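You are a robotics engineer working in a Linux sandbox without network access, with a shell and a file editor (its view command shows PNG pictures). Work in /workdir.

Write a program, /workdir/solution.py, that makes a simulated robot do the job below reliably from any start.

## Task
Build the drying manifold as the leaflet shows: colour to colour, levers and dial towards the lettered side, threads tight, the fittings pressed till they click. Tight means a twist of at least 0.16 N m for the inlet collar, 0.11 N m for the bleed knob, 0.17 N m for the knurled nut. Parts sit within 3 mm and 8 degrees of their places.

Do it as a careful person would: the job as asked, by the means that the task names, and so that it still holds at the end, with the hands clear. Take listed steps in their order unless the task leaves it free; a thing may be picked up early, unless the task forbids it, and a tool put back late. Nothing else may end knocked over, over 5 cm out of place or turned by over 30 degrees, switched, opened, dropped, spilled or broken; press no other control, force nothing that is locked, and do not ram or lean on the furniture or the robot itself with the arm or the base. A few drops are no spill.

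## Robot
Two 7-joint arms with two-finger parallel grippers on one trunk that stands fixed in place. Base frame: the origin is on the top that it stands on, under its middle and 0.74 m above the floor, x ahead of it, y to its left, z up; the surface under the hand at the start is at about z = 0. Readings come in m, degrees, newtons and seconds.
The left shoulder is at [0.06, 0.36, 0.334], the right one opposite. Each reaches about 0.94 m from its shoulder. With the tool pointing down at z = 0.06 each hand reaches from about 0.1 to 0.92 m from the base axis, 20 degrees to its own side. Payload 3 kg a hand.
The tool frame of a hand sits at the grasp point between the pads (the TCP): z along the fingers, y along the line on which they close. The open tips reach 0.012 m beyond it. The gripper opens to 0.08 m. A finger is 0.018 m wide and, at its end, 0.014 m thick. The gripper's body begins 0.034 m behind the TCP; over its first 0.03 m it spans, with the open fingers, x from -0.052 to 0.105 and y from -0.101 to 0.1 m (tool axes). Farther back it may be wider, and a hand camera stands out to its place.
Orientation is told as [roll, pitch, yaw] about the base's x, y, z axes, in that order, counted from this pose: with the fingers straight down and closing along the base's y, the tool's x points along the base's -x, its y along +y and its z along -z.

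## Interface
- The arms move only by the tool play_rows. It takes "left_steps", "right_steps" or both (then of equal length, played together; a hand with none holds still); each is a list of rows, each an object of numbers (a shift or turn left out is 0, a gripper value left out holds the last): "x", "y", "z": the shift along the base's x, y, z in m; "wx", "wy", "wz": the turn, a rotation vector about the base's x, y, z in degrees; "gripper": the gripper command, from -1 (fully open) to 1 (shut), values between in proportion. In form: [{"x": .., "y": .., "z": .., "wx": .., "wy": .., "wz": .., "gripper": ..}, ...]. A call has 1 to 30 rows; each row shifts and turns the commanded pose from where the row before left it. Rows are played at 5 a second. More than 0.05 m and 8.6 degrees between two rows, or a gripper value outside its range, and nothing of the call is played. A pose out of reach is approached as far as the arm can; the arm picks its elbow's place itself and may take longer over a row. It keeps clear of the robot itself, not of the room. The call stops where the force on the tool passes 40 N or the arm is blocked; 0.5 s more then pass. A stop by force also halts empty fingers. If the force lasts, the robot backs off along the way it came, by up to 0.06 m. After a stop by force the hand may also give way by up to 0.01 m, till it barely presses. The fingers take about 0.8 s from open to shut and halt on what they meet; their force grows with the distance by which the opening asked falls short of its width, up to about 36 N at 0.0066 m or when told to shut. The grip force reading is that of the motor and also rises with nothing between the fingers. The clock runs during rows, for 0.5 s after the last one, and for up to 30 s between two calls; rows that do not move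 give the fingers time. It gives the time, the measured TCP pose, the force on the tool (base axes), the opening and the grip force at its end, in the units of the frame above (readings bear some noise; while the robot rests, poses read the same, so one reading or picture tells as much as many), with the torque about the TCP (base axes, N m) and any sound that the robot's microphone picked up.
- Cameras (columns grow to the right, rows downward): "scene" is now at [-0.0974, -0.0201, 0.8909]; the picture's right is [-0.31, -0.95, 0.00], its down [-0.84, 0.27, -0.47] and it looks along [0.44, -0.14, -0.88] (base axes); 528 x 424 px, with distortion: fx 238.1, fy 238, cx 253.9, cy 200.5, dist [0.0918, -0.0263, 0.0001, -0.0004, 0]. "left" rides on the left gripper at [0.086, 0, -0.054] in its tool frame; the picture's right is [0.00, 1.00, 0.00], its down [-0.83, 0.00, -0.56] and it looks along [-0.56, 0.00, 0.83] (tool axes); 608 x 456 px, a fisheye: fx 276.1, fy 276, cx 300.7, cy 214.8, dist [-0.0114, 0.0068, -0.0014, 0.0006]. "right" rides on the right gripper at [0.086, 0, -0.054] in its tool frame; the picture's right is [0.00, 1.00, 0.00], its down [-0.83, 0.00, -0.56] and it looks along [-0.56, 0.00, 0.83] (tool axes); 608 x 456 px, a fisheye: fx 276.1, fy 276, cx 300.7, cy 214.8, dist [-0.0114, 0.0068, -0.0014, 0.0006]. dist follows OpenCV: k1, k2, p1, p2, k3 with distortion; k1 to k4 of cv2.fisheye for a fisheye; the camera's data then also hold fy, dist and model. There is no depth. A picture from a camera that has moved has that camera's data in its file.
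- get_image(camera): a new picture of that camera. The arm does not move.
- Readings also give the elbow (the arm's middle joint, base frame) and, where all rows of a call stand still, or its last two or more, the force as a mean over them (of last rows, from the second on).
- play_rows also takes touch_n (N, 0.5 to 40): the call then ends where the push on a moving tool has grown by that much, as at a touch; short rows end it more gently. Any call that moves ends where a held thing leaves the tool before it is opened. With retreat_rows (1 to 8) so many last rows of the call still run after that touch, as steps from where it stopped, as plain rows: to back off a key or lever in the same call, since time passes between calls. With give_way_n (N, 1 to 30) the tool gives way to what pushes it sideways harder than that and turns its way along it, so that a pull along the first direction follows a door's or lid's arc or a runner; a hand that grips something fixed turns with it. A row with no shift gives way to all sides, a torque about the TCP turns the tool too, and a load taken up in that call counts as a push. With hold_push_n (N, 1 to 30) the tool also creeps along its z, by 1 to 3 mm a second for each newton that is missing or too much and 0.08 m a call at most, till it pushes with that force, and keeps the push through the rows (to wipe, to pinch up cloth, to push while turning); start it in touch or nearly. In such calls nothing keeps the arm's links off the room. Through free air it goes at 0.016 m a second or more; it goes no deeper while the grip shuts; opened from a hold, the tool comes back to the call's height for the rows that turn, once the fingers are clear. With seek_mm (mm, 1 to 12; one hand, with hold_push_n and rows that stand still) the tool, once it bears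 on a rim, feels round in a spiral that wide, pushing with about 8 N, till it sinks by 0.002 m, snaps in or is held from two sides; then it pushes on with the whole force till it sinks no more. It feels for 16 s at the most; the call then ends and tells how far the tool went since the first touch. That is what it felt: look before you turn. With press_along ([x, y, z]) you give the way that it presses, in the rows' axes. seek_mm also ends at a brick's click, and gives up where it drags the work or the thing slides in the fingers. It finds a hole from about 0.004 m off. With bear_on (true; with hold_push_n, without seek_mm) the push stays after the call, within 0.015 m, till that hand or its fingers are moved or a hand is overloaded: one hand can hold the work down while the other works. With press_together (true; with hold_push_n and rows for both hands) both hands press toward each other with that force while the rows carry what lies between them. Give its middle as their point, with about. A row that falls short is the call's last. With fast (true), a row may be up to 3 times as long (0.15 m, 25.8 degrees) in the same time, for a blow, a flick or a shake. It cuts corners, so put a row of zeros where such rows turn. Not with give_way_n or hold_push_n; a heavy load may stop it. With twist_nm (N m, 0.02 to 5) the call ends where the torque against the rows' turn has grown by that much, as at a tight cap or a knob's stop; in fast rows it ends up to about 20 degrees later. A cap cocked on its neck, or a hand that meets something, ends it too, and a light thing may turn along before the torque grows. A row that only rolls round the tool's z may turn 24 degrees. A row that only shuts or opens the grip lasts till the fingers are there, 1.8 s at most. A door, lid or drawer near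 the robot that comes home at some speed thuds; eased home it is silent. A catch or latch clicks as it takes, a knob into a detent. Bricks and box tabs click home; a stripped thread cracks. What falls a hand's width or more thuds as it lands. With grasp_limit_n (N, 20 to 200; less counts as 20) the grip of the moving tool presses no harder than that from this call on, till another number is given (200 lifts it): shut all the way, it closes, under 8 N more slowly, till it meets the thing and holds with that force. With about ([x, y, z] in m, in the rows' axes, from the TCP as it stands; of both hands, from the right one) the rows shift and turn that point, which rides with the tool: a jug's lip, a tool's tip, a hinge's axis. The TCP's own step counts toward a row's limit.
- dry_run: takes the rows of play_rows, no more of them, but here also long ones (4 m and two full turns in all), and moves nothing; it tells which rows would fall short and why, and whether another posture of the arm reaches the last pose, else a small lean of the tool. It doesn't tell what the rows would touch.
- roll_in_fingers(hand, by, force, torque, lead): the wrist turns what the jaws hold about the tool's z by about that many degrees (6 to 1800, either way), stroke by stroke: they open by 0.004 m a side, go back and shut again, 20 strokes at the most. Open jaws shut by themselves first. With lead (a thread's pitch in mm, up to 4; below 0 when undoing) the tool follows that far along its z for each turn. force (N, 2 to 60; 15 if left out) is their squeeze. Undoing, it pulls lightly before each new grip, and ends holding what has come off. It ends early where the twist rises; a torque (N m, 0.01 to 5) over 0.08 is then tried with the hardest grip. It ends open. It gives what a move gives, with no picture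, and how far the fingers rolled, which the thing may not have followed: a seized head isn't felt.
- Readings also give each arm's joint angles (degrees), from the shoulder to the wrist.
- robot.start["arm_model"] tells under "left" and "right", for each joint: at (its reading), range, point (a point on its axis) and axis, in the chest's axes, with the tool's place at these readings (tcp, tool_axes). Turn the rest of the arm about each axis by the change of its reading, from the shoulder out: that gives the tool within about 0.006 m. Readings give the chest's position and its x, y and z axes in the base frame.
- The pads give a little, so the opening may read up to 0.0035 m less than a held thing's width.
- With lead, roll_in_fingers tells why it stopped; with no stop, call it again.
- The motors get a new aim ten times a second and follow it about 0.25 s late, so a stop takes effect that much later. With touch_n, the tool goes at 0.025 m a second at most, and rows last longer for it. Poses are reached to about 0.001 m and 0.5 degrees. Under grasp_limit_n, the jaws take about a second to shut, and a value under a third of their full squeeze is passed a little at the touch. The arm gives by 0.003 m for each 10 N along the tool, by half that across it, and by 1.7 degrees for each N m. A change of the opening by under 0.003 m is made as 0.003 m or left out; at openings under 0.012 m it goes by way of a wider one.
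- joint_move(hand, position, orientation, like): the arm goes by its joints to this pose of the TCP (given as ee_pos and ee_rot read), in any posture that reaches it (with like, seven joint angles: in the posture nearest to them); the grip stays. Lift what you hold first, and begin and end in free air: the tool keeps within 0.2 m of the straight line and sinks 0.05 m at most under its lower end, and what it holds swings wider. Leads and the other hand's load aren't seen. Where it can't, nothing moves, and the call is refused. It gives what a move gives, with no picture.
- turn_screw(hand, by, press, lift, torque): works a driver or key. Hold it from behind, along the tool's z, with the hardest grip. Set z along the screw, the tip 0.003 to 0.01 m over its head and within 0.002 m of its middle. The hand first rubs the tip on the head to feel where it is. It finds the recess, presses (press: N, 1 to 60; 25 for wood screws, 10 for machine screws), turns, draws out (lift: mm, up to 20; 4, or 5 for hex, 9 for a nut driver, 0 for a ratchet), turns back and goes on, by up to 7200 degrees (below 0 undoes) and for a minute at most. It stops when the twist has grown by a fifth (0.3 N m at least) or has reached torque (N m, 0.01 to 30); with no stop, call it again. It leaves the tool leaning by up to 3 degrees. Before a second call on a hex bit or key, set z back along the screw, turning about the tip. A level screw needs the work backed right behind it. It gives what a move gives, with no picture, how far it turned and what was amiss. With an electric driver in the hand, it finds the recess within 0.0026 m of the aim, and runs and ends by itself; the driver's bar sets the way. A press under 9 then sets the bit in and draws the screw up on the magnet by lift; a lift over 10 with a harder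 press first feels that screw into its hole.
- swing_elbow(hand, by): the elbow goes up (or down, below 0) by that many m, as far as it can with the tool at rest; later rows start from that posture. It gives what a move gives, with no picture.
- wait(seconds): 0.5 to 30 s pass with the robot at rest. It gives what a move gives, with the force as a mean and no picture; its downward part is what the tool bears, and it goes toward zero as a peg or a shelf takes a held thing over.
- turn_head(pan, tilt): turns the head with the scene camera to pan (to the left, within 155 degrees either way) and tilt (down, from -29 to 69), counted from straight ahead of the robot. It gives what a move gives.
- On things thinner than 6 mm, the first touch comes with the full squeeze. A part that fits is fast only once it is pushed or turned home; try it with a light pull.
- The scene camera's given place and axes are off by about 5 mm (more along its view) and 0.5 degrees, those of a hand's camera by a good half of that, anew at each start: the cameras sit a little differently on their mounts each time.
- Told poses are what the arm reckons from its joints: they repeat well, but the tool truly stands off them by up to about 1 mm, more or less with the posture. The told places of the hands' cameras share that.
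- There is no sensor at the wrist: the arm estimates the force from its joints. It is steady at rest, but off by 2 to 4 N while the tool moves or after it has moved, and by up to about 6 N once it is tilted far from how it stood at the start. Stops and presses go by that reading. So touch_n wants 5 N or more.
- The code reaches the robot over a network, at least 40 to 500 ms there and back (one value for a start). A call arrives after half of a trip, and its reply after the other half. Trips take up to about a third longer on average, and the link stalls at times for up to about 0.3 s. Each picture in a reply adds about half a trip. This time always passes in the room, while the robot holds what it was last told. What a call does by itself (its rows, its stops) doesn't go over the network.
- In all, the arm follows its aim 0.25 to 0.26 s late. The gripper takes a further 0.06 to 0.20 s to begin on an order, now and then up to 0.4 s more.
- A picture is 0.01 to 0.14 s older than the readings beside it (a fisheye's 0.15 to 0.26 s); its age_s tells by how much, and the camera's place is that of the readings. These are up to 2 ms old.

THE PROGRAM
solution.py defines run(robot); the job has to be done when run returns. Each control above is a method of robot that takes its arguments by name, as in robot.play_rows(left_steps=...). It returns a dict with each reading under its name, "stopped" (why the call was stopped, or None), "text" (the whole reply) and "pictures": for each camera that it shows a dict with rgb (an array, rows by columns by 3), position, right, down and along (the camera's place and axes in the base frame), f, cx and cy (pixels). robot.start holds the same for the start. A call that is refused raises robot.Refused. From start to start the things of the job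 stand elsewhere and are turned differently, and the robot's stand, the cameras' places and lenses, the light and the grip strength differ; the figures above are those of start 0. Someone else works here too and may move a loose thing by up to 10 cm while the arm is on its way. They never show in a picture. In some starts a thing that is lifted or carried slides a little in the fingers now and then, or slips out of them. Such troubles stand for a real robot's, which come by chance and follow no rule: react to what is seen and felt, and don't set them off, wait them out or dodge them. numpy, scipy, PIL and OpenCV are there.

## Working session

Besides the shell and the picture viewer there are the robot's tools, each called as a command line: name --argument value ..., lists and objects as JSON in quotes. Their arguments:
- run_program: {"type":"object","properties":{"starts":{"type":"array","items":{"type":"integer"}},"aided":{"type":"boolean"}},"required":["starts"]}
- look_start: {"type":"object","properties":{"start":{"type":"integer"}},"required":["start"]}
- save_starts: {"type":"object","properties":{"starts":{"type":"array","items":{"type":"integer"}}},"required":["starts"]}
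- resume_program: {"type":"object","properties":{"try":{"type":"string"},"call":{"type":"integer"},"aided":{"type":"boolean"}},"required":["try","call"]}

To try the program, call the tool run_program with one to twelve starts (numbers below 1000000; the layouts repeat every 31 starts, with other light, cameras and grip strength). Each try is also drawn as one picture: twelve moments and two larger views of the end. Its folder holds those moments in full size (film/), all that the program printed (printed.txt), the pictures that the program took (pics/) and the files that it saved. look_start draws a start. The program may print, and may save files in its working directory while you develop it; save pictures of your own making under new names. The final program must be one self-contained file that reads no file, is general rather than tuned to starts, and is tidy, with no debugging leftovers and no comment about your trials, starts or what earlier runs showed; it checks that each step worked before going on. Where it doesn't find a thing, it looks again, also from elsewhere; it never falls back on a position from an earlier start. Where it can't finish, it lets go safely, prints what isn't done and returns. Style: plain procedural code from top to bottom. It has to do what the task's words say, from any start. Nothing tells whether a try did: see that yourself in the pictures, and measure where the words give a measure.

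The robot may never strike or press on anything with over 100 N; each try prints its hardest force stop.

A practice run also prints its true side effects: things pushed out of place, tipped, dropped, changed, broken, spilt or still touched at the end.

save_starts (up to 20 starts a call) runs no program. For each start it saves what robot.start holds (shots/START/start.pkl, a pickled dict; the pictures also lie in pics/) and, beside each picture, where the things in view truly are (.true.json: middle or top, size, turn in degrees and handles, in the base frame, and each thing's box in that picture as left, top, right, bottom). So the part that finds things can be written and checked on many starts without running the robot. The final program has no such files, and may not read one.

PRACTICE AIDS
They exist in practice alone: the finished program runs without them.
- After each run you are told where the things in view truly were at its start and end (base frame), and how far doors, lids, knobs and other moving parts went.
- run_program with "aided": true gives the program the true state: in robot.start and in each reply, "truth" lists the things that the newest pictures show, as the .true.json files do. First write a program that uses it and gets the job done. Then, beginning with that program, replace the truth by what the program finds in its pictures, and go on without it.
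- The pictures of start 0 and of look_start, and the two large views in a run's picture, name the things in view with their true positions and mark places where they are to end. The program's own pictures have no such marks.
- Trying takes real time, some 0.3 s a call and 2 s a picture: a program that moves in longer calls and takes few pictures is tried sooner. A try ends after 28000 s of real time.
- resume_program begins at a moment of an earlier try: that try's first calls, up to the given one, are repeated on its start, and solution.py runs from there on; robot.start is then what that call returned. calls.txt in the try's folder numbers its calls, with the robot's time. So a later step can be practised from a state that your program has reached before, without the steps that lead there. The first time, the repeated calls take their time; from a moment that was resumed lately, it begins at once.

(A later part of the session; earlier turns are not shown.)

```bash
cd /workdir; grep -h "TEST\|heard\|!!" runs/022_*/log.txt | cut -c1-110
```

```text
TEST collar 374 . by4 m 0.21 0.17 0.18 a -3.8 -0.5 f5 by10 m 0.18 0.16 0.17 a -10.3 0.0 f1
TEST collar 748 . by4 m 0.13 0.14 0.16 a -4.1 0.0 f3 by10 m 0.33 0.06 0.06 a -9.9 0.0 f1
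TEST collar 1003 T by4 m 0.06 0.08 0.07 a -4.0 0.0 f1 by10 m 0.15 0.21 0.22 a -9.7 0.0 f1
TEST collar 1096 T by4 m 0.28 0.31 0.02 a -3.8 -0.5 f1 by10 m 0.14 0.45 0.23 a -9.1 -1.0 f4
TEST collar 1130 T by4 m 0.18 0.34 0.14 a -3.5 -0.5 f1 by10 m 0.13 0.47 0.19 a -9.7 -0.0 f5
TEST collar 1164 T by4 m 0.24 0.27 0.31 a -3.4 -0.4 f4 by10 m 0.32 0.46 0.31 a -9.6 -0.5 f4
TEST collar 1198 T by4 m 0.15 0.48 0.29 a -3.6 -0.5 f1 by10 m 0.04 0.47 0.18 a -9.3 -0.5 f1
TEST collar 1232 T by4 m 0.07 0.33 0.19 a -3.7 0.0 f1 by10 m 0.33 0.51 0.23 a -9.7 -0.0 f5
TEST collar 1266 T by4 m 0.10 0.22 -0.09 a -3.4 -0.5 f0 by10 m 0.22 0.39 0.11 a -9.3 -0.5 f0
TEST collar 1300 T by4 m 0.02 0.33 0.10 a -3.3 0.1 f6 by10 m 0.31 0.44 0.17 a -9.2 0.1 f4
TEST nut 212 . by4 m 0.17 0.09 0.10 a -4.1 0.0 f1 by10 m 0.21 -0.01 -0.03 a -9.9 0.0 f2
TEST nut 424 . by4 m 0.22 0.12 0.04 a -3.8 -0.5 f5 by10 m 0.19 0.19 0.15 a -9.6 -0.5 f4
TEST nut 637 . by4 m 0.06 0.02 0.00 a -4.0 0.0 f8 by10 m 0.19 0.08 0.07 a -9.6 -0.1 f9
TEST nut 848 . by4 m 0.08 0.17 0.14 a -3.9 -0.2 f7 by10 m 0.06 0.10 0.14 a -9.9 -0.5 f5
TEST nut 1060 . by4 m 0.27 0.20 0.19 a -3.6 -0.0 f5 by10 m -0.04 0.24 0.23 a -10.1 0.0 f2
TEST nut 1268 . by4 m 0.15 0.15 0.14 a -4.3 0.0 f2 by10 m 0.31 0.25 0.23 a -10.1 0.0 f1
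TEST nut 1480 . by4 m 0.09 0.19 0.15 a -3.8 -0.3 f4 by10 m 0.27 0.13 0.13 a -10.1 0.0 f3
TEST nut 1692 . by4 m 0.14 0.03 0.15 a -4.0 0.0 f4 by10 m 0.15 0.05 0.11 a -10.0 0.0 f2
TEST nut 1891 . by4 m 0.20 0.06 0.07 a -4.0 0.0 f0 by10 m 0.06 0.30 0.26 a -10.1 0.0 f1
TEST nut 2037 . by4 m 0.20 0.12 0.13 a -4.0 0.0 f4 by10 m 0.14 0.10 0.11 a -9.7 0.0 f1
TEST nut 2118 . by4 m 0.09 0.27 0.25 a -4.1 0.0 f1 by10 m 0.10 0.15 0.24 a -9.6 -0.5 f5
TEST nut 2196 T by4 m 0.04 0.37 0.14 a -3.1 -1.0 f1 by10 m 0.09 0.64 0.28 a -9.6 -0.5 f2
TEST nut 2230 T by4 m 0.00 0.23 0.07 a -3.3 -0.5 f1 by10 m 0.21 0.37 0.16 a -9.5 -0.5 f1
TEST nut 2310 . by4 m 0.18 0.54 0.16 a -3.5 0.1 f5 by10 m 0.07 0.39 0.15 a -9.5 -0.5 f5
TEST nut 2344 T by4 m -0.04 0.22 0.17 a -4.0 -0.0 f5 by10 m 0.14 0.09 -0.01 a -9.9 0.0 f2
TEST nut 2424 . by4 m 0.25 0.23 -0.12 a -3.5 -0.0 f6 by10 m 0.11 0.49 0.03 a -9.1 -0.7 f5
TEST nut 2458 T by4 m 0.26 0.34 0.23 a -3.6 0.0 f1 by10 m 0.15 0.15 0.02 a -9.5 -0.5 f2
TEST nut 2538 . by4 m 0.08 0.51 0.13 a -3.6 0.0 f7 by10 m -0.02 0.39 0.11 a -9.6 0.0 f7
TEST nut 2572 T by4 m 0.02 -0.04 -0.03 a -3.8 0.0 f2 by10 m 0.14 0.12 0.08 a -10.1 0.0 f2
TEST nut 2611 T by4 m 0.08 0.36 0.11 a -3.7 -0.2 f1 by10 m 0.25 0.45 0.19 a -9.6 -0.5 f1
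TEST nut 2690 . by4 m 0.20 0.28 -0.03 a -3.8 -0.5 f1 by10 m 0.14 0.20 0.02 a -9.5 -0.5 f5
TEST knob 374 . by4 m -0.15 -0.17 -0.18 a -3.9 0.1 f8 by10 m -0.07 -0.14 -0.12 a -9.9 0.0 f3
TEST knob 749 . by4 m -0.11 -0.10 -0.15 a -4.1 -0.1 f2 by10 m -0.17 -0.08 -0.14 a -10.1 -0.5 f5
TEST knob 1122 . by4 m -0.03 -0.23 -0.22 a -4.0 -0.1 f6 by10 m -0.09 -0.05 -0.05 a -9.7 -0.5 f4
TEST knob 1497 . by4 m -0.18 -0.13 -0.15 a -4.2 0.0 f3 by10 m -0.01 -0.17 -0.14 a -9.9 0.0 f0
TEST knob 1871 . by4 m -0.06 -0.16 -0.17 a -3.8 0.1 f2 by10 m -0.08 -0.03 -0.03 a -9.8 0.0 f3
TEST knob 2126 . by4 m -0.15 -0.09 -0.14 a -3.7 0.0 f3 by10 m -0.08 -0.14 -0.11 a -9.9 -0.5 f4
TEST knob 2174 T by4 m -0.12 -0.04 -0.20 a -3.6 -0.1 f1 by10 m -0.08 0.17 -0.11 a -9.8 -0.5 f0
TEST knob 2208 T by4 m 0.00 0.06 -0.10 a -3.7 -0.5 f0 by10 m -0.02 0.24 -0.03 a -9.3 -0.6 f1
TEST knob 2242 T by4 m -0.20 0.09 0.00 a -3.7 0.0 f2 by10 m -0.14 0.04 -0.12 a -9.5 -0.5 f1
TEST knob 2276 T by4 m -0.09 0.02 -0.06 a -4.2 0.0 f2 by10 m 0.14 0.02 -0.13 a -9.6 -0.5 f1
TEST knob 2310 T by4 m -0.06 0.05 -0.02 a -4.0 0.0 f1 by10 m -0.06 0.09 -0.10 a -9.5 -0.5 f1
TEST knob 2344 T by4 m -0.15 0.01 -0.11 a -3.7 0.0 f0 by10 m 0.00 0.04 -0.08 a -9.4 -0.5 f1
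TEST knob 2378 T by4 m -0.14 0.06 -0.09 a -3.9 0.0 f0 by10 m -0.13 0.13 -0.05 a -9.4 -0.5 f2
```

```bash
cd /workdir; wc -l dev/parts/*.py; cat dev/parts/00_head.py dev/parts/10_basics.py dev/parts/15_shapes.py
```

```text
   21 dev/parts/00_head.py
  151 dev/parts/10_basics.py
  125 dev/parts/15_shapes.py
   95 dev/parts/20_camera.py
  131 dev/parts/30_fit.py
  103 dev/parts/35_bench.py
  150 dev/parts/40_parts.py
  161 dev/parts/50_motion.py
  127 dev/parts/55_look.py
  298 dev/parts/60_plan.py
  366 dev/parts/70_work.py
 1728 total
"""Builds the drying manifold of the leaflet, step by step."""
import heapq
import itertools

import cv2
import numpy as np
from scipy.spatial import ConvexHull
from scipy.spatial.transform import Rotation

MM = 0.001
AHEAD, SIDEWAYS, UP = np.eye(3)
HANDS = ('left', 'right')
OTHER = {'left': 'right', 'right': 'left'}
FINGERS_DOWN = np.diag([-1.0, 1.0, -1.0, 1.0])
MAST = np.array([-0.03, 0])
ELBOW_PULL = np.array([0, 0, 0.2, 0, 0.05, 0, 0])

state = {}
arms = {}
cameras = {name: dict(mount=np.zeros(6), gains=np.ones(3, np.float32)) for name in HANDS + ('scene',)}
world = {}


# ---------------------------------------------------------------- poses

def length(v):
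    return np.sqrt(np.einsum('...i,...i', v, v))


def unit(v):
    return np.asarray(v, float) / (length(v)[..., None] + 1e-12)


def cross(a, b):
    a, b = np.asarray(a), np.asarray(b)
    return a[..., [1, 2, 0]] * b[..., [2, 0, 1]] - a[..., [2, 0, 1]] * b[..., [1, 2, 0]]


def shift(v):
    pose = np.eye(4)
    pose[:3, 3] = v
    return pose


def turn(axis, degrees):
    pose = np.eye(4)
    pose[:3, :3] = cv2.Rodrigues(unit(axis) * np.radians(degrees))[0]
    return pose


def frame(origin, z, x):
    """The pose at origin with this z axis and its x axis as near to x as can be."""
    z = unit(z)
    x = unit(np.asarray(x, float) - z * np.dot(x, z))
    pose = shift(origin)
    pose[:3, :3] = np.stack([x, cross(z, x), z], axis=1)
    return pose


def inverse(pose):
    back = np.eye(4)
    back[:3, :3] = pose[:3, :3].T
    back[:3, 3] = -pose[:3, :3].T @ pose[:3, 3]
    return back


def apply(pose, points):
    return np.asarray(points, float) @ pose[:3, :3].T + pose[:3, 3]


def raised(pose, by):
    return shift(UP * by) @ pose


def spun(pose, rotation):
    """The pose turned about its own origin by a rotation given in base axes."""
    return shift(pose[:3, 3]) @ rotation @ shift(-pose[:3, 3]) @ pose


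def gap(a, b):
    """The shift (m) and the rotation vector (degrees) that lead from a to b."""
    rotation = Rotation.from_matrix(b[:3, :3] @ a[:3, :3].T)
    return b[:3, 3] - a[:3, 3], rotation.as_rotvec(degrees=True)


def apart(a, b):
    step, twist = gap(a, b)
    return length(step), length(twist)


def angle_between(a, b):
    return np.degrees(np.arccos(np.clip(np.dot(unit(a), unit(b)), -1, 1)))


def heading(v):
    return np.degrees(np.arctan2(v[1], v[0]))


def tool_down(position, yaw=0, pitch=0):
    return shift(position) @ turn(UP, yaw) @ turn(SIDEWAYS, pitch) @ FINGERS_DOWN


# ---------------------------------------------------------------- arm model

def tool(hand):
    reading = state['reading']
    pose = shift(reading[hand + '_ee_pos'])
    pose[:3, :3] = Rotation.from_euler('xyz', reading[hand + '_ee_rot'], degrees=True).as_matrix()
    return pose @ FINGERS_DOWN


def joints(hand):
    return np.array(state['reading'][hand + '_joint angles'], float)


def read_arms(start):
    """Keeps each arm's joint axes and limits, in the base frame."""
    chest = shift(start['chest position'])
    chest[:3, :3] = np.transpose(start['chest axes'])
    for hand in HANDS:
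        model = start['arm_model'][hand]
        home = shift(model['tcp'])
        home[:3, :3] = np.transpose(model['tool_axes'])
        arms[hand] = dict(points=apply(chest, model['point']), axes=unit(model['axis']) @ chest[:3, :3].T,
                          at=np.array(model['at']), limits=np.array(model['range']).T, home=chest @ home)


def arm_at(hand, angles):
    """The tool pose, the joints' points and their axes at these joint angles."""
    arm = arms[hand]
    pose, points, axes = np.eye(4), np.empty((7, 3)), np.empty((7, 3))
    for k, by in enumerate(np.radians(angles - arm['at'])):
        point, axis = arm['points'][k], arm['axes'][k]
        points[k], axes[k] = pose[:3, :3] @ point + pose[:3, 3], pose[:3, :3] @ axis
        step = np.eye(4)
        step[:3, :3] = cv2.Rodrigues(axis * by)[0]
        step[:3, 3] = point - step[:3, :3] @ point
        pose = pose @ step
    return pose @ arm['home'], points, axes


def solve_arm(hand, goal, angles, rounds=12):
    """Joint angles near the given ones that reach goal, or None."""
    low, high = arms[hand]['limits']
    for count in range(rounds):
        pose, points, axes = arm_at(hand, angles)
        error = np.r_[goal[:3, 3] - pose[:3, 3], 0.3 * cv2.Rodrigues(goal[:3, :3] @ pose[:3, :3].T)[0][:, 0]]
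        if count > 1 and length(error) < 0.0015:
            return angles
        jacobian = np.vstack([cross(axes, pose[:3, 3] - points).T, 0.3 * axes.T])
        pseudo = jacobian.T @ np.linalg.inv(jacobian @ jacobian.T + 2e-4 * np.eye(6))
        ease = np.maximum(low + 20 - angles, 0) - np.maximum(angles - high + 20, 0) - angles * ELBOW_PULL
        step = np.degrees(pseudo @ error) + (np.eye(7) - pseudo @ jacobian) @ ease * 0.6 ** count
        angles = np.clip(angles + step * min(1, 25 / (abs(step).max() + 1e-9)), low + 1.5, high - 1.5)
    return None


def clear_of_robot(hand, angles):
    """Whether the arm keeps its distance from the head's mast and from the other arm's shoulder."""
    pose, points, _ = arm_at(hand, angles)
    points = np.vstack([points[[3, 5]], apply(pose, [(0, 0, -0.13), (0, 0.08, -0.07), (0, -0.08, -0.07), (0.09, 0, -0.07)])])
    return all((length(points[:, :2] - column) > room).all() for column, room in (
        (MAST, (0.19, 0.11, 0.11, 0.09, 0.09, 0.08)), (arms[OTHER[hand]]['points'][0][:2], (0.3, 0.215, 0.2, 0.13, 0.13, 0.13))))


def follow(hand, path, angles):
    """Whether the arm can keep to a path from these joint angles."""
    for index, pose in enumerate(path):
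        angles = solve_arm(hand, pose, angles)
        if angles is None or (index > 0 and not clear_of_robot(hand, angles)):
            return False
    return True


# ---------------------------------------------------------------- shapes, as lists of convex pieces (sizes in mm)

def piece(corners, paint):
    corners = np.asarray(corners, float) * MM
    planes = np.unique(ConvexHull(corners).equations.round(6), axis=0)
    return dict(corners=corners, normals=planes[:, :3], offsets=planes[:, 3], paint=paint)


def brick(xs, ys, zs, paint):
    return piece([(x, y, z) for x in xs for y in ys for z in zs], paint)


def drum(radius, ends, paint, at=(0, 0), axis=2):
    """A cylinder along one of the three axes."""
    angles = np.radians(np.arange(9, 360, 18))
    ring = at + 1.006 * radius * np.c_[np.cos(angles), np.sin(angles)]
    return piece(np.vstack([np.insert(ring, axis, end, axis=1) for end in ends]), paint)


def disc(radius, level, paint, at=(0, 0), axis=2):
    return drum(radius, (level - 0.05, level + 0.05), paint, at, axis)


def placed(shape, pose):
    moved = []
    for each in shape:
        normals = each['normals'] @ pose[:3, :3].T
        moved.append(dict(each, corners=apply(pose, each['corners']), normals=normals,
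                          offsets=each['offsets'] - normals @ pose[:3, 3]))
    return moved


def corners_of(shape):
    return np.vstack([each['corners'] for each in shape])


def middle_of(shape):
    corners = corners_of(shape)
    return (corners.min(axis=0) + corners.max(axis=0)) / 2


def size_of(shape):
    return min(length(np.ptp(corners_of(shape), axis=0)), 0.1)


def cast(shape, origin, directions):
    """For each ray the piece that it meets first (-1 for none) and how far off that is."""
    nearest, met = np.full(len(directions), 9.0), np.full(len(directions), -1)
    for index, each in enumerate(shape):
        slope = each['normals'] @ directions.T + 1e-12
        reach = -(each['normals'] @ origin + each['offsets'])[:, None] / slope
        enter = np.where(slope < 0, reach, -9).max(axis=0)
        hit = (enter < np.where(slope > 0, reach, 9).min(axis=0)) & (enter > 0) & (enter < nearest)
        nearest[hit], met[hit] = enter[hit], index
    return met, nearest


def separations(one, two):
    """For each piece of one shape how far each piece of the other lies outside its farthest face."""
    beyond = np.vstack([each['normals'] for each in one]) @ corners_of(two).T
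    beyond = np.minimum.reduceat(beyond, np.cumsum([0] + [len(each['corners']) for each in two[:-1]]), axis=1)
    beyond += np.concatenate([each['offsets'] for each in one])[:, None]
    return np.maximum.reduceat(beyond, np.cumsum([0] + [len(each['normals']) for each in one[:-1]]), axis=0)


def clearance(one, two):
    """The least gap between two shapes, below 0 where they overlap."""
    return np.maximum(separations(one, two), separations(two, one).T).min()


FINGERS = [piece([(x * half, side * y, z) for x in (1, -1) for half, thick, z in ((9, 14, 12), (10.5, 27, -34))
                  for y in (0, thick)], None) for side in (1, -1)]
PALM = [piece([(x * half, y, z) for x in (1, -1) for y in (-101, 101) for half, z in ((20, -34), (30, -60), (32, -100))], None),
        brick((-52, -20), (-18, 18), (-48, -84), None),
        piece([(x, y, z) for y in (-16, 16) for x, z in ((98, -48), (111, -68), (75, -62), (90, -100))], None),
        drum(48, (-100, -260), None)]


def hand_shape(opening):
    return placed(FINGERS[:1], shift(SIDEWAYS * opening / 2)) + placed(FINGERS[1:], shift(-SIDEWAYS * opening / 2)) + PALM


PORTS = [('red', 120), ('blue', 72), ('black', 24), ('yellow', -24), ('black', -72), ('green', -120)]
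PORT_ROW, BACK_ROW = -38, 28
BORE, STUDS, GAUGE_HOLE, KNOB_HOLE = 112, (50, -34), -78, -124
BLOCK_TOP, BOARD_TOP, RACK_FLOOR = 49 * MM, 9 * MM, 12 * MM
LIKE_ENOUGH, SURE = 0.3, 0.4

BLOCK_BODY = [brick((-64, 64), (-150, 150), (-40, -0.1), 'orange')]
BLOCK_FACE = BLOCK_BODY + [disc(15, 0, colour, (PORT_ROW, y)) for colour, y in PORTS]
BLOCK = BLOCK_FACE + [drum(23.5, (0, 8), 'black', (BACK_ROW, BORE))] + [
    drum(2.4, (0, 21), 'mirror', (BACK_ROW, y)) for y in STUDS]
BOARD = [brick((-169, 169), (-317, 317), (-9, 0), 'wood'),
         brick((-47, 55), (166, 310), (0, 16), 'rack'), brick((-40, 55), (-314, -170), (0, 16), 'rack')]
TABLE = [brick((-2000, 2000), (-2000, 2000), (-500, 0), None)]
LEAFLET = [piece([(x, y, z) for y in (-213, 213) for x, z in ((171, -9), (326, 262), (335, 262), (335, -9))], None)]
ARM_FOOT = [drum(62, (0, 400), None), piece([(x, y * side, z) for side in (1, -1) for x, y, z in (
    (74, 30, 0), (45, 72, 0), (-150, 97, 0), (62, 25, 140), (25, 62, 140), (-150, 70, 110))], None)]


def valve(colour):
    return [drum(10, (13, 48), colour), drum(5.8, (0, 13), colour), brick((14.5, 18), (-3.5, 3.5), (16.5, 38.5), 'lever')]


def tail(colour):
    return [drum(8.5, (13, 26), colour), drum(5, (0, 13), colour), drum(6, (26, 46), colour)]


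SHAPES = {
    'filter': [drum(17.5, (3, 39), 'pleats'), drum(18, (0, 3), 'black'), drum(18, (39, 42), 'black')],
    'collar': [drum(28, (0, 33), 'black'), drum(17, (33, 50), 'black')],
    'eye': [brick((-13, 13), (-56, 56), (0, 4), 'slate'), brick((-8, 8), (-19, 19), (44, 56), 'black')]
    + [brick((-8, 8), (y - 3, y + 3), (4, 44), 'black') for y in (-16, 16)]
    + [disc(4, 4, 'gap', (0, y)) for y in (-42, 42)],
    'nut': [drum(12.5, (7, 19), 'mirror'), drum(8, (0, 7), 'mirror'), disc(12.5, 19, 'steel'), disc(12.5, 7, 'steel'),
            disc(8, 0, 'steel'), disc(3, 19.1, 'hole'), disc(3, -0.1, 'hole')],
    'knob': [drum(13, (12, 26), 'mirror'), drum(3.5, (0, 12), 'brass'), disc(13, 26, 'white'), disc(13, 12, 'white')],
    'gauge': [drum(20, (-9, 9), 'mirror', (0, 45), 0), drum(7, (13, 26), 'brass'), drum(5, (0, 13), 'brass'),
              disc(20, 9, 'face', (0, 45), 0), disc(20, -9, 'face', (0, 45), 0), disc(2.2, 9.2, 'hole', (0, 45), 0)],
    'stopper': [drum(10, (13, 28), 'black'), drum(5.8, (0, 13), 'black')]}
COLOURS = [colour for colour, _ in PORTS if colour != 'black']
SHAPES.update({colour + ' valve': valve(colour) for colour in COLOURS})
SHAPES.update({colour + ' tail': tail(colour) for colour in COLOURS})
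```

```bash
cd /workdir; cat dev/parts/50_motion.py dev/parts/55_look.py
```

```text
# ---------------------------------------------------------------- moving

CRUISE = 0.135
PARKED = np.array([-20.0, -25, -28, 142, -13, 61, -9])


class Setback(Exception):
    """A step didn't work."""


def require(condition, trouble):
    if not condition:
        raise Setback(trouble)


def command(name, **arguments):
    state['reading'] = getattr(state['robot'], name)(**arguments)
    heard = str(state['reading'].get('heard'))
    if 'snap' in heard or 'pop' in heard:
        state['clicked'] = heard.rfind('snap') > heard.rfind('pop')
    return state['reading']


def width(hand):
    return state['reading'][hand + '_width']


def row_of(step, twist):
    return {key: float(value) for key, value in zip(('x', 'y', 'z', 'wx', 'wy', 'wz'), np.r_[step, twist])}


def rows_along(start, path):
    rows = []
    for pose in path:
        step, twist = gap(start, pose)
        count = int(max(length(step) / 0.048, length(twist) / 8.4)) + 1
        rows += [row_of(step / count, twist / count) for _ in range(count)]
        start = pose
    return rows


def still(count):
    return [{'x': 0.0} for _ in range(count)]


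def play(hand, rows, **options):
    for first in range(0, len(rows), 30):
        reply = command('play_rows', **{hand + '_steps': rows[first:first + 30]}, **options)
        if reply['stopped']:
            break
    return reply


def move(hand, path, opening=None, **options):
    """Goes through the poses of path and tells whether the tool arrived."""
    rows = rows_along(tool(hand), path) + still(2)
    if opening is not None:
        rows[0]['gripper'] = 1 - opening / 0.04
    play(hand, rows, **options)
    distance, angle = apart(tool(hand), path[-1])
    return distance < 4 * MM and angle < 3


def feel(hand, goal, force=6):
    """Goes to goal unless something is in the way; a first stop may be noise, so it tries once more."""
    return move(hand, [goal], touch_n=force) or move(hand, [goal], touch_n=force)


def jaws(hand, opening):
    play(hand, [{'gripper': 1 - opening / 0.04}] + still(1))


def backed(pose, by):
    return pose @ shift(-UP * by)


def held_by(hand):
    return next((part for part in world['parts'] if part['hand'] == hand), None)


def lift_needed(shape, pose):
    """How far a shape that rides on the tool has to be raised from this pose to pass over everything."""
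    lift = max(0, CRUISE - apply(pose, corners_of(shape))[:, 2].min())
    while 'board' in world and clearance(placed(shape, raised(pose, lift)), placed(LEAFLET, world['board'])) < 0.015:
        lift += 0.02
    return lift


def crossing(hand, start, goal, long_way):
    """Poses that lead from start to goal round the arm's own foot, rolling the short or the long way."""
    swing = angle_between(start[:3, 2], goal[:3, 2])
    axis = cross(start[:3, 2], goal[:3, 2]) + 1e-9 * AHEAD
    rest = inverse(turn(axis, swing) @ start) @ goal
    roll = heading(rest[:3, 0])
    roll -= 360 * np.sign(roll) * long_way
    foot = arms[hand]['points'][0][:2]
    count = int(max(apart(start, goal)[0] / 0.095, np.hypot(swing, roll) / 24.5)) + 1
    path = []
    for part in np.linspace(0, 1, count + 1):
        pose = turn(axis, swing * part) @ start @ turn(UP, roll * part)
        pose[:3, 3] = start[:3, 3] + part * (goal[:3, 3] - start[:3, 3])
        pose[:2, 3] = foot + unit(pose[:2, 3] - foot) * max(0.31 * (0 < part < 1), length(pose[:2, 3] - foot))
        path.append(pose)
    return path


def allowed(hand, path):
    """Whether the robot itself finds a path in reach."""
    rows = [row_of(*gap(a, b)) for a, b in zip([tool(hand)] + path, path)]
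    return 'every row is in reach' in state['robot'].dry_run(**{hand + '_steps': rows[:30]})


def route(hand, goal, onward=(), ask=False):
    """A path up, over everything and down to goal from which the arm can go on through more poses; or None.

    Close to the arm's own foot the tool comes and goes along its own axis."""
    part = held_by(hand)
    shape = hand_shape(0.08) + (placed(SHAPES[part['kind']], part['hold']) if part else [])
    start, end = (backed(pose, 0.1 * (length(pose[:2, 3] - arms[hand]['points'][0][:2]) < 0.22)) for pose in (tool(hand), goal))
    for long_way in (False, True):
        path = crossing(hand, start, end, long_way)
        lifts = np.array([lift_needed(shape, pose) for pose in path])
        levels = lifts + [pose[2, 3] for pose in path]
        levels = np.minimum(np.maximum.accumulate(levels), np.maximum.accumulate(levels[::-1])[::-1])
        path = [raised(pose, level - pose[2, 3]) for pose, level in zip(path, levels)] + [goal]
        if follow(hand, path + list(onward), joints(hand)) and (not ask or allowed(hand, path + list(onward))):
            return path
    return None


def travel(hand, goal, opening=None, onward=()):
    """Takes the tool over everything to goal, feeling its way down at the end."""
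    path = route(hand, goal, onward, True)
    require(path, 'out of reach')
    if goal[2, 3] > CRUISE + 0.04:
        require(move(hand, path, opening), 'stopped on the way')
    else:
        require(move(hand, path[:-1], opening) and feel(hand, goal), 'stopped on the way')


def hoist(hand):
    """Raises the tool well over everything; where a joint's end or the robot's body hinders that, it rolls or sidesteps."""
    aside = unit(np.r_[0.4, arms[hand]['points'][0][1], 0] - tool(hand)[:3, 3] * (1, 1, 0))
    for roll, by in ((0, 0), (20, 0), (-20, 0), (0, 0.08), (20, 0.08), (-20, 0.08)):
        if tool(hand)[2, 3] < 0.32:
            move(hand, [shift(aside * by) @ raised(tool(hand), 0.33 - tool(hand)[2, 3]) @ turn(UP, roll)])
    require(tool(hand)[2, 3] > 0.3, 'the arm cannot rise')


def park(hand):
    """Takes a hand out to its own side, and untwists the arm if need be."""
    side = 1 if hand == 'left' else -1
    spot = tool_down([0.33, 0.68 * side, 0.33], 30 * side)
    if abs(joints(hand) - PARKED).max() < 40 and apart(tool(hand), spot)[0] < 0.01:
        return
    path = route(hand, spot)
    if not (path and move(hand, path)) or abs(joints(hand) - PARKED).max() >= 40:
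        hoist(hand)
        command('joint_move', hand=hand, position=spot[:3, 3].tolist(), orientation=[0, 0, 30 * side], like=PARKED.tolist())


# ---------------------------------------------------------------- looking

CAMERA_AT = np.array([0.086, 0, -0.054])
CAMERA_ALONG = np.array([-0.56, 0, 0.83])


def strain(hand, point):
    """How far a point lies from the distance at which the arm works best."""
    return abs(length(point[:2] - arms[hand]['points'][0][:2]) - 0.48)


def look_from(hand, eye, yaw, pitch):
    """A view from as near to eye as the arm gets, or None."""
    pose = tool_down(eye, yaw, pitch) @ shift(-CAMERA_AT)
    inward = unit(np.r_[0.42, 0.25 if hand == 'left' else -0.25, pose[2, 3]] - pose[:3, 3])
    for step in np.arange(0, 0.15, 0.02):
        path = route(hand, shift(inward * step) @ pose)
        if path:
            move(hand, path, 0.08)
            return photograph(hand)
    return None


def look_at(point, count=2, first_yaw=0):
    """Close views of a point from sides that differ."""
    screens = [each for each in surroundings() if not near([each], point, 0.012)] + placed(BLOCK_BODY, world['block'])
    ring = point + np.array([(0, 0, 0), (0.02, 0, 0), (-0.02, 0, 0), (0, 0.02, 0), (0, -0.02, 0)])
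    options = []
    for hand, yaw, pitch, distance in itertools.product(HANDS, range(first_yaw, first_yaw + 360, 30), (-15, 0, 15, 30), (0.17, 0.21, 0.26)):
        pose = tool_down(point, yaw, pitch) @ shift(-CAMERA_AT - CAMERA_ALONG * distance)
        eye = apply(pose, CAMERA_AT)
        if lift_needed(hand_shape(0.08), pose) < 0.012:
            hidden = (cast(screens, eye, unit(ring - eye))[1] < length(ring - eye) - 5 * MM).sum()
            options.append((hidden + 20 * distance + abs(pitch - 5) / 20 + 6 * strain(hand, point), hand, pose, unit(eye - point)))
    views, sides = [], []
    for _, hand, pose, side in sorted(options, key=lambda option: option[0])[:150]:
        if len(views) < count and all(angle_between(side, other) > 40 for other in sides):
            if route(hand, pose):
                park(OTHER[hand])
                path = route(hand, pose, ask=True)
                if path and move(hand, path, 0.08):
                    views.append(photograph(hand))
                    sides.append(side)
    require(views, 'it cannot be looked at')
    return views


def seat_of(part):
    return world['block'] @ part['seat']


def place_block(block):
    """Notes the block's pose; what sits in it goes along."""
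    for part in world['parts']:
        if part['seater'] and part['pose'] is not None:
            part['pose'] = block @ inverse(world['block']) @ part['pose']
    world['block'] = block


def sight_block(views, screens):
    block = refine(BLOCK_FACE, world['block'], views, screens, (3 * MM, 3 * MM, 1e-6, 1e-3, 1e-3, 1.5), (8, 5, 3, 2.5))
    require(likeness(BLOCK_FACE, block, views, screens)[0] > 0.35, 'the block is not where it was')
    place_block(block)


# The survey's views: ahead and aside of the board's middle, height, yaw and pitch; the first two see the cloths.
SURVEY = [(0.14, 0.37, 0.28, 90, 25), (0.08, 0.37, 0.28, 90, 25), (0.07, 0.27, 0.24, 0, 20), (-0.08, 0.27, 0.24, 0, 34),
          (-0.085, 0.08, 0.24, 0, 34), (0.085, 0.08, 0.24, 0, 15), (0.05, 0.06, 0.21, 80, 15), (0.05, 0.13, 0.21, -90, 5)]


def sweep(hand, stations):
    """One hand's views over its half of the board."""
    side = 1 if hand == 'left' else -1
    park(OTHER[hand])
    views = [look_from(hand, world['board'][:3, 3] * (1, 1, 0) + (x, side * y, z), side * yaw, pitch)
             for x, y, z, yaw, pitch in stations]
    return [view for view in views if view]


def survey():
    """Finds the block, the board, the cloths and the parts, and calibrates the hands' cameras."""
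    for hand in HANDS:
        hoist(hand)
        park(hand)
    found = sight_kit(photograph('scene'))
    require(found, 'the block is not in sight')
    place_block(found[0])
    world['board'] = found[1]
    views = {hand: sweep(hand, SURVEY) for hand in HANDS}
    for hand in HANDS:
        place_block(calibrate(hand, views[hand], found[0]))
    both = views['left'] + views['right']
    sight_block(both, [])
    world['board'] = refine(BOARD, world['board'], both, placed(BLOCK_BODY, world['block']),
                            (0.01, 0.01, 1e-6, 1e-3, 1e-3, 2), (16, 10, 6, 3))
    world['cloths'] = [each for hand in HANDS for each in find_cloths(views[hand][:2])]
    find_parts(both, world['board'][:3, 3] + 0.02 * AHEAD, 0.3, 0.4)


def confirm(part, views, enough):
    """Fits a part anew where it is thought to be; it loses its pose if the views don't show it there."""
    spot = centre(part)
    screens = near(surroundings(part), spot, 0.09)
    known = settle(SHAPES[part['kind']], part['pose'], views, screens)
    score, pose = max((belief(part['kind'], known, views, screens), known),
                      best_at(part['kind'], spot, views, screens), key=lambda result: result[0])
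    part.update(pose=None, last=spot)
    if score > enough and not overlaps(part['kind'], pose):
        part.update(pose=pose, score=score)


def locate(part):
    """Looks closely at a part; if it isn't where it was seen last, looks for it nearby and then everywhere."""
    for search_round in range(4):
        if part['pose'] is None and search_round < 2 and part['last'] is not None:
            views = look_at(part['last'], 3, 15 * search_round)
            find_parts(views, part['last'], 0.15, 0.15)
        if part['pose'] is None:
            views = [view for hand in HANDS for view in sweep(hand, SURVEY[2:])]
            find_parts(views, world['board'][:3, 3] + 0.02 * AHEAD, 0.36, 0.45)
        if part['pose'] is not None:
            confirm(part, look_at(centre(part), 2, 15 * search_round), SURE - 0.03 * search_round)
        if part['pose'] is not None:
            return
    raise Setback('not found')
```

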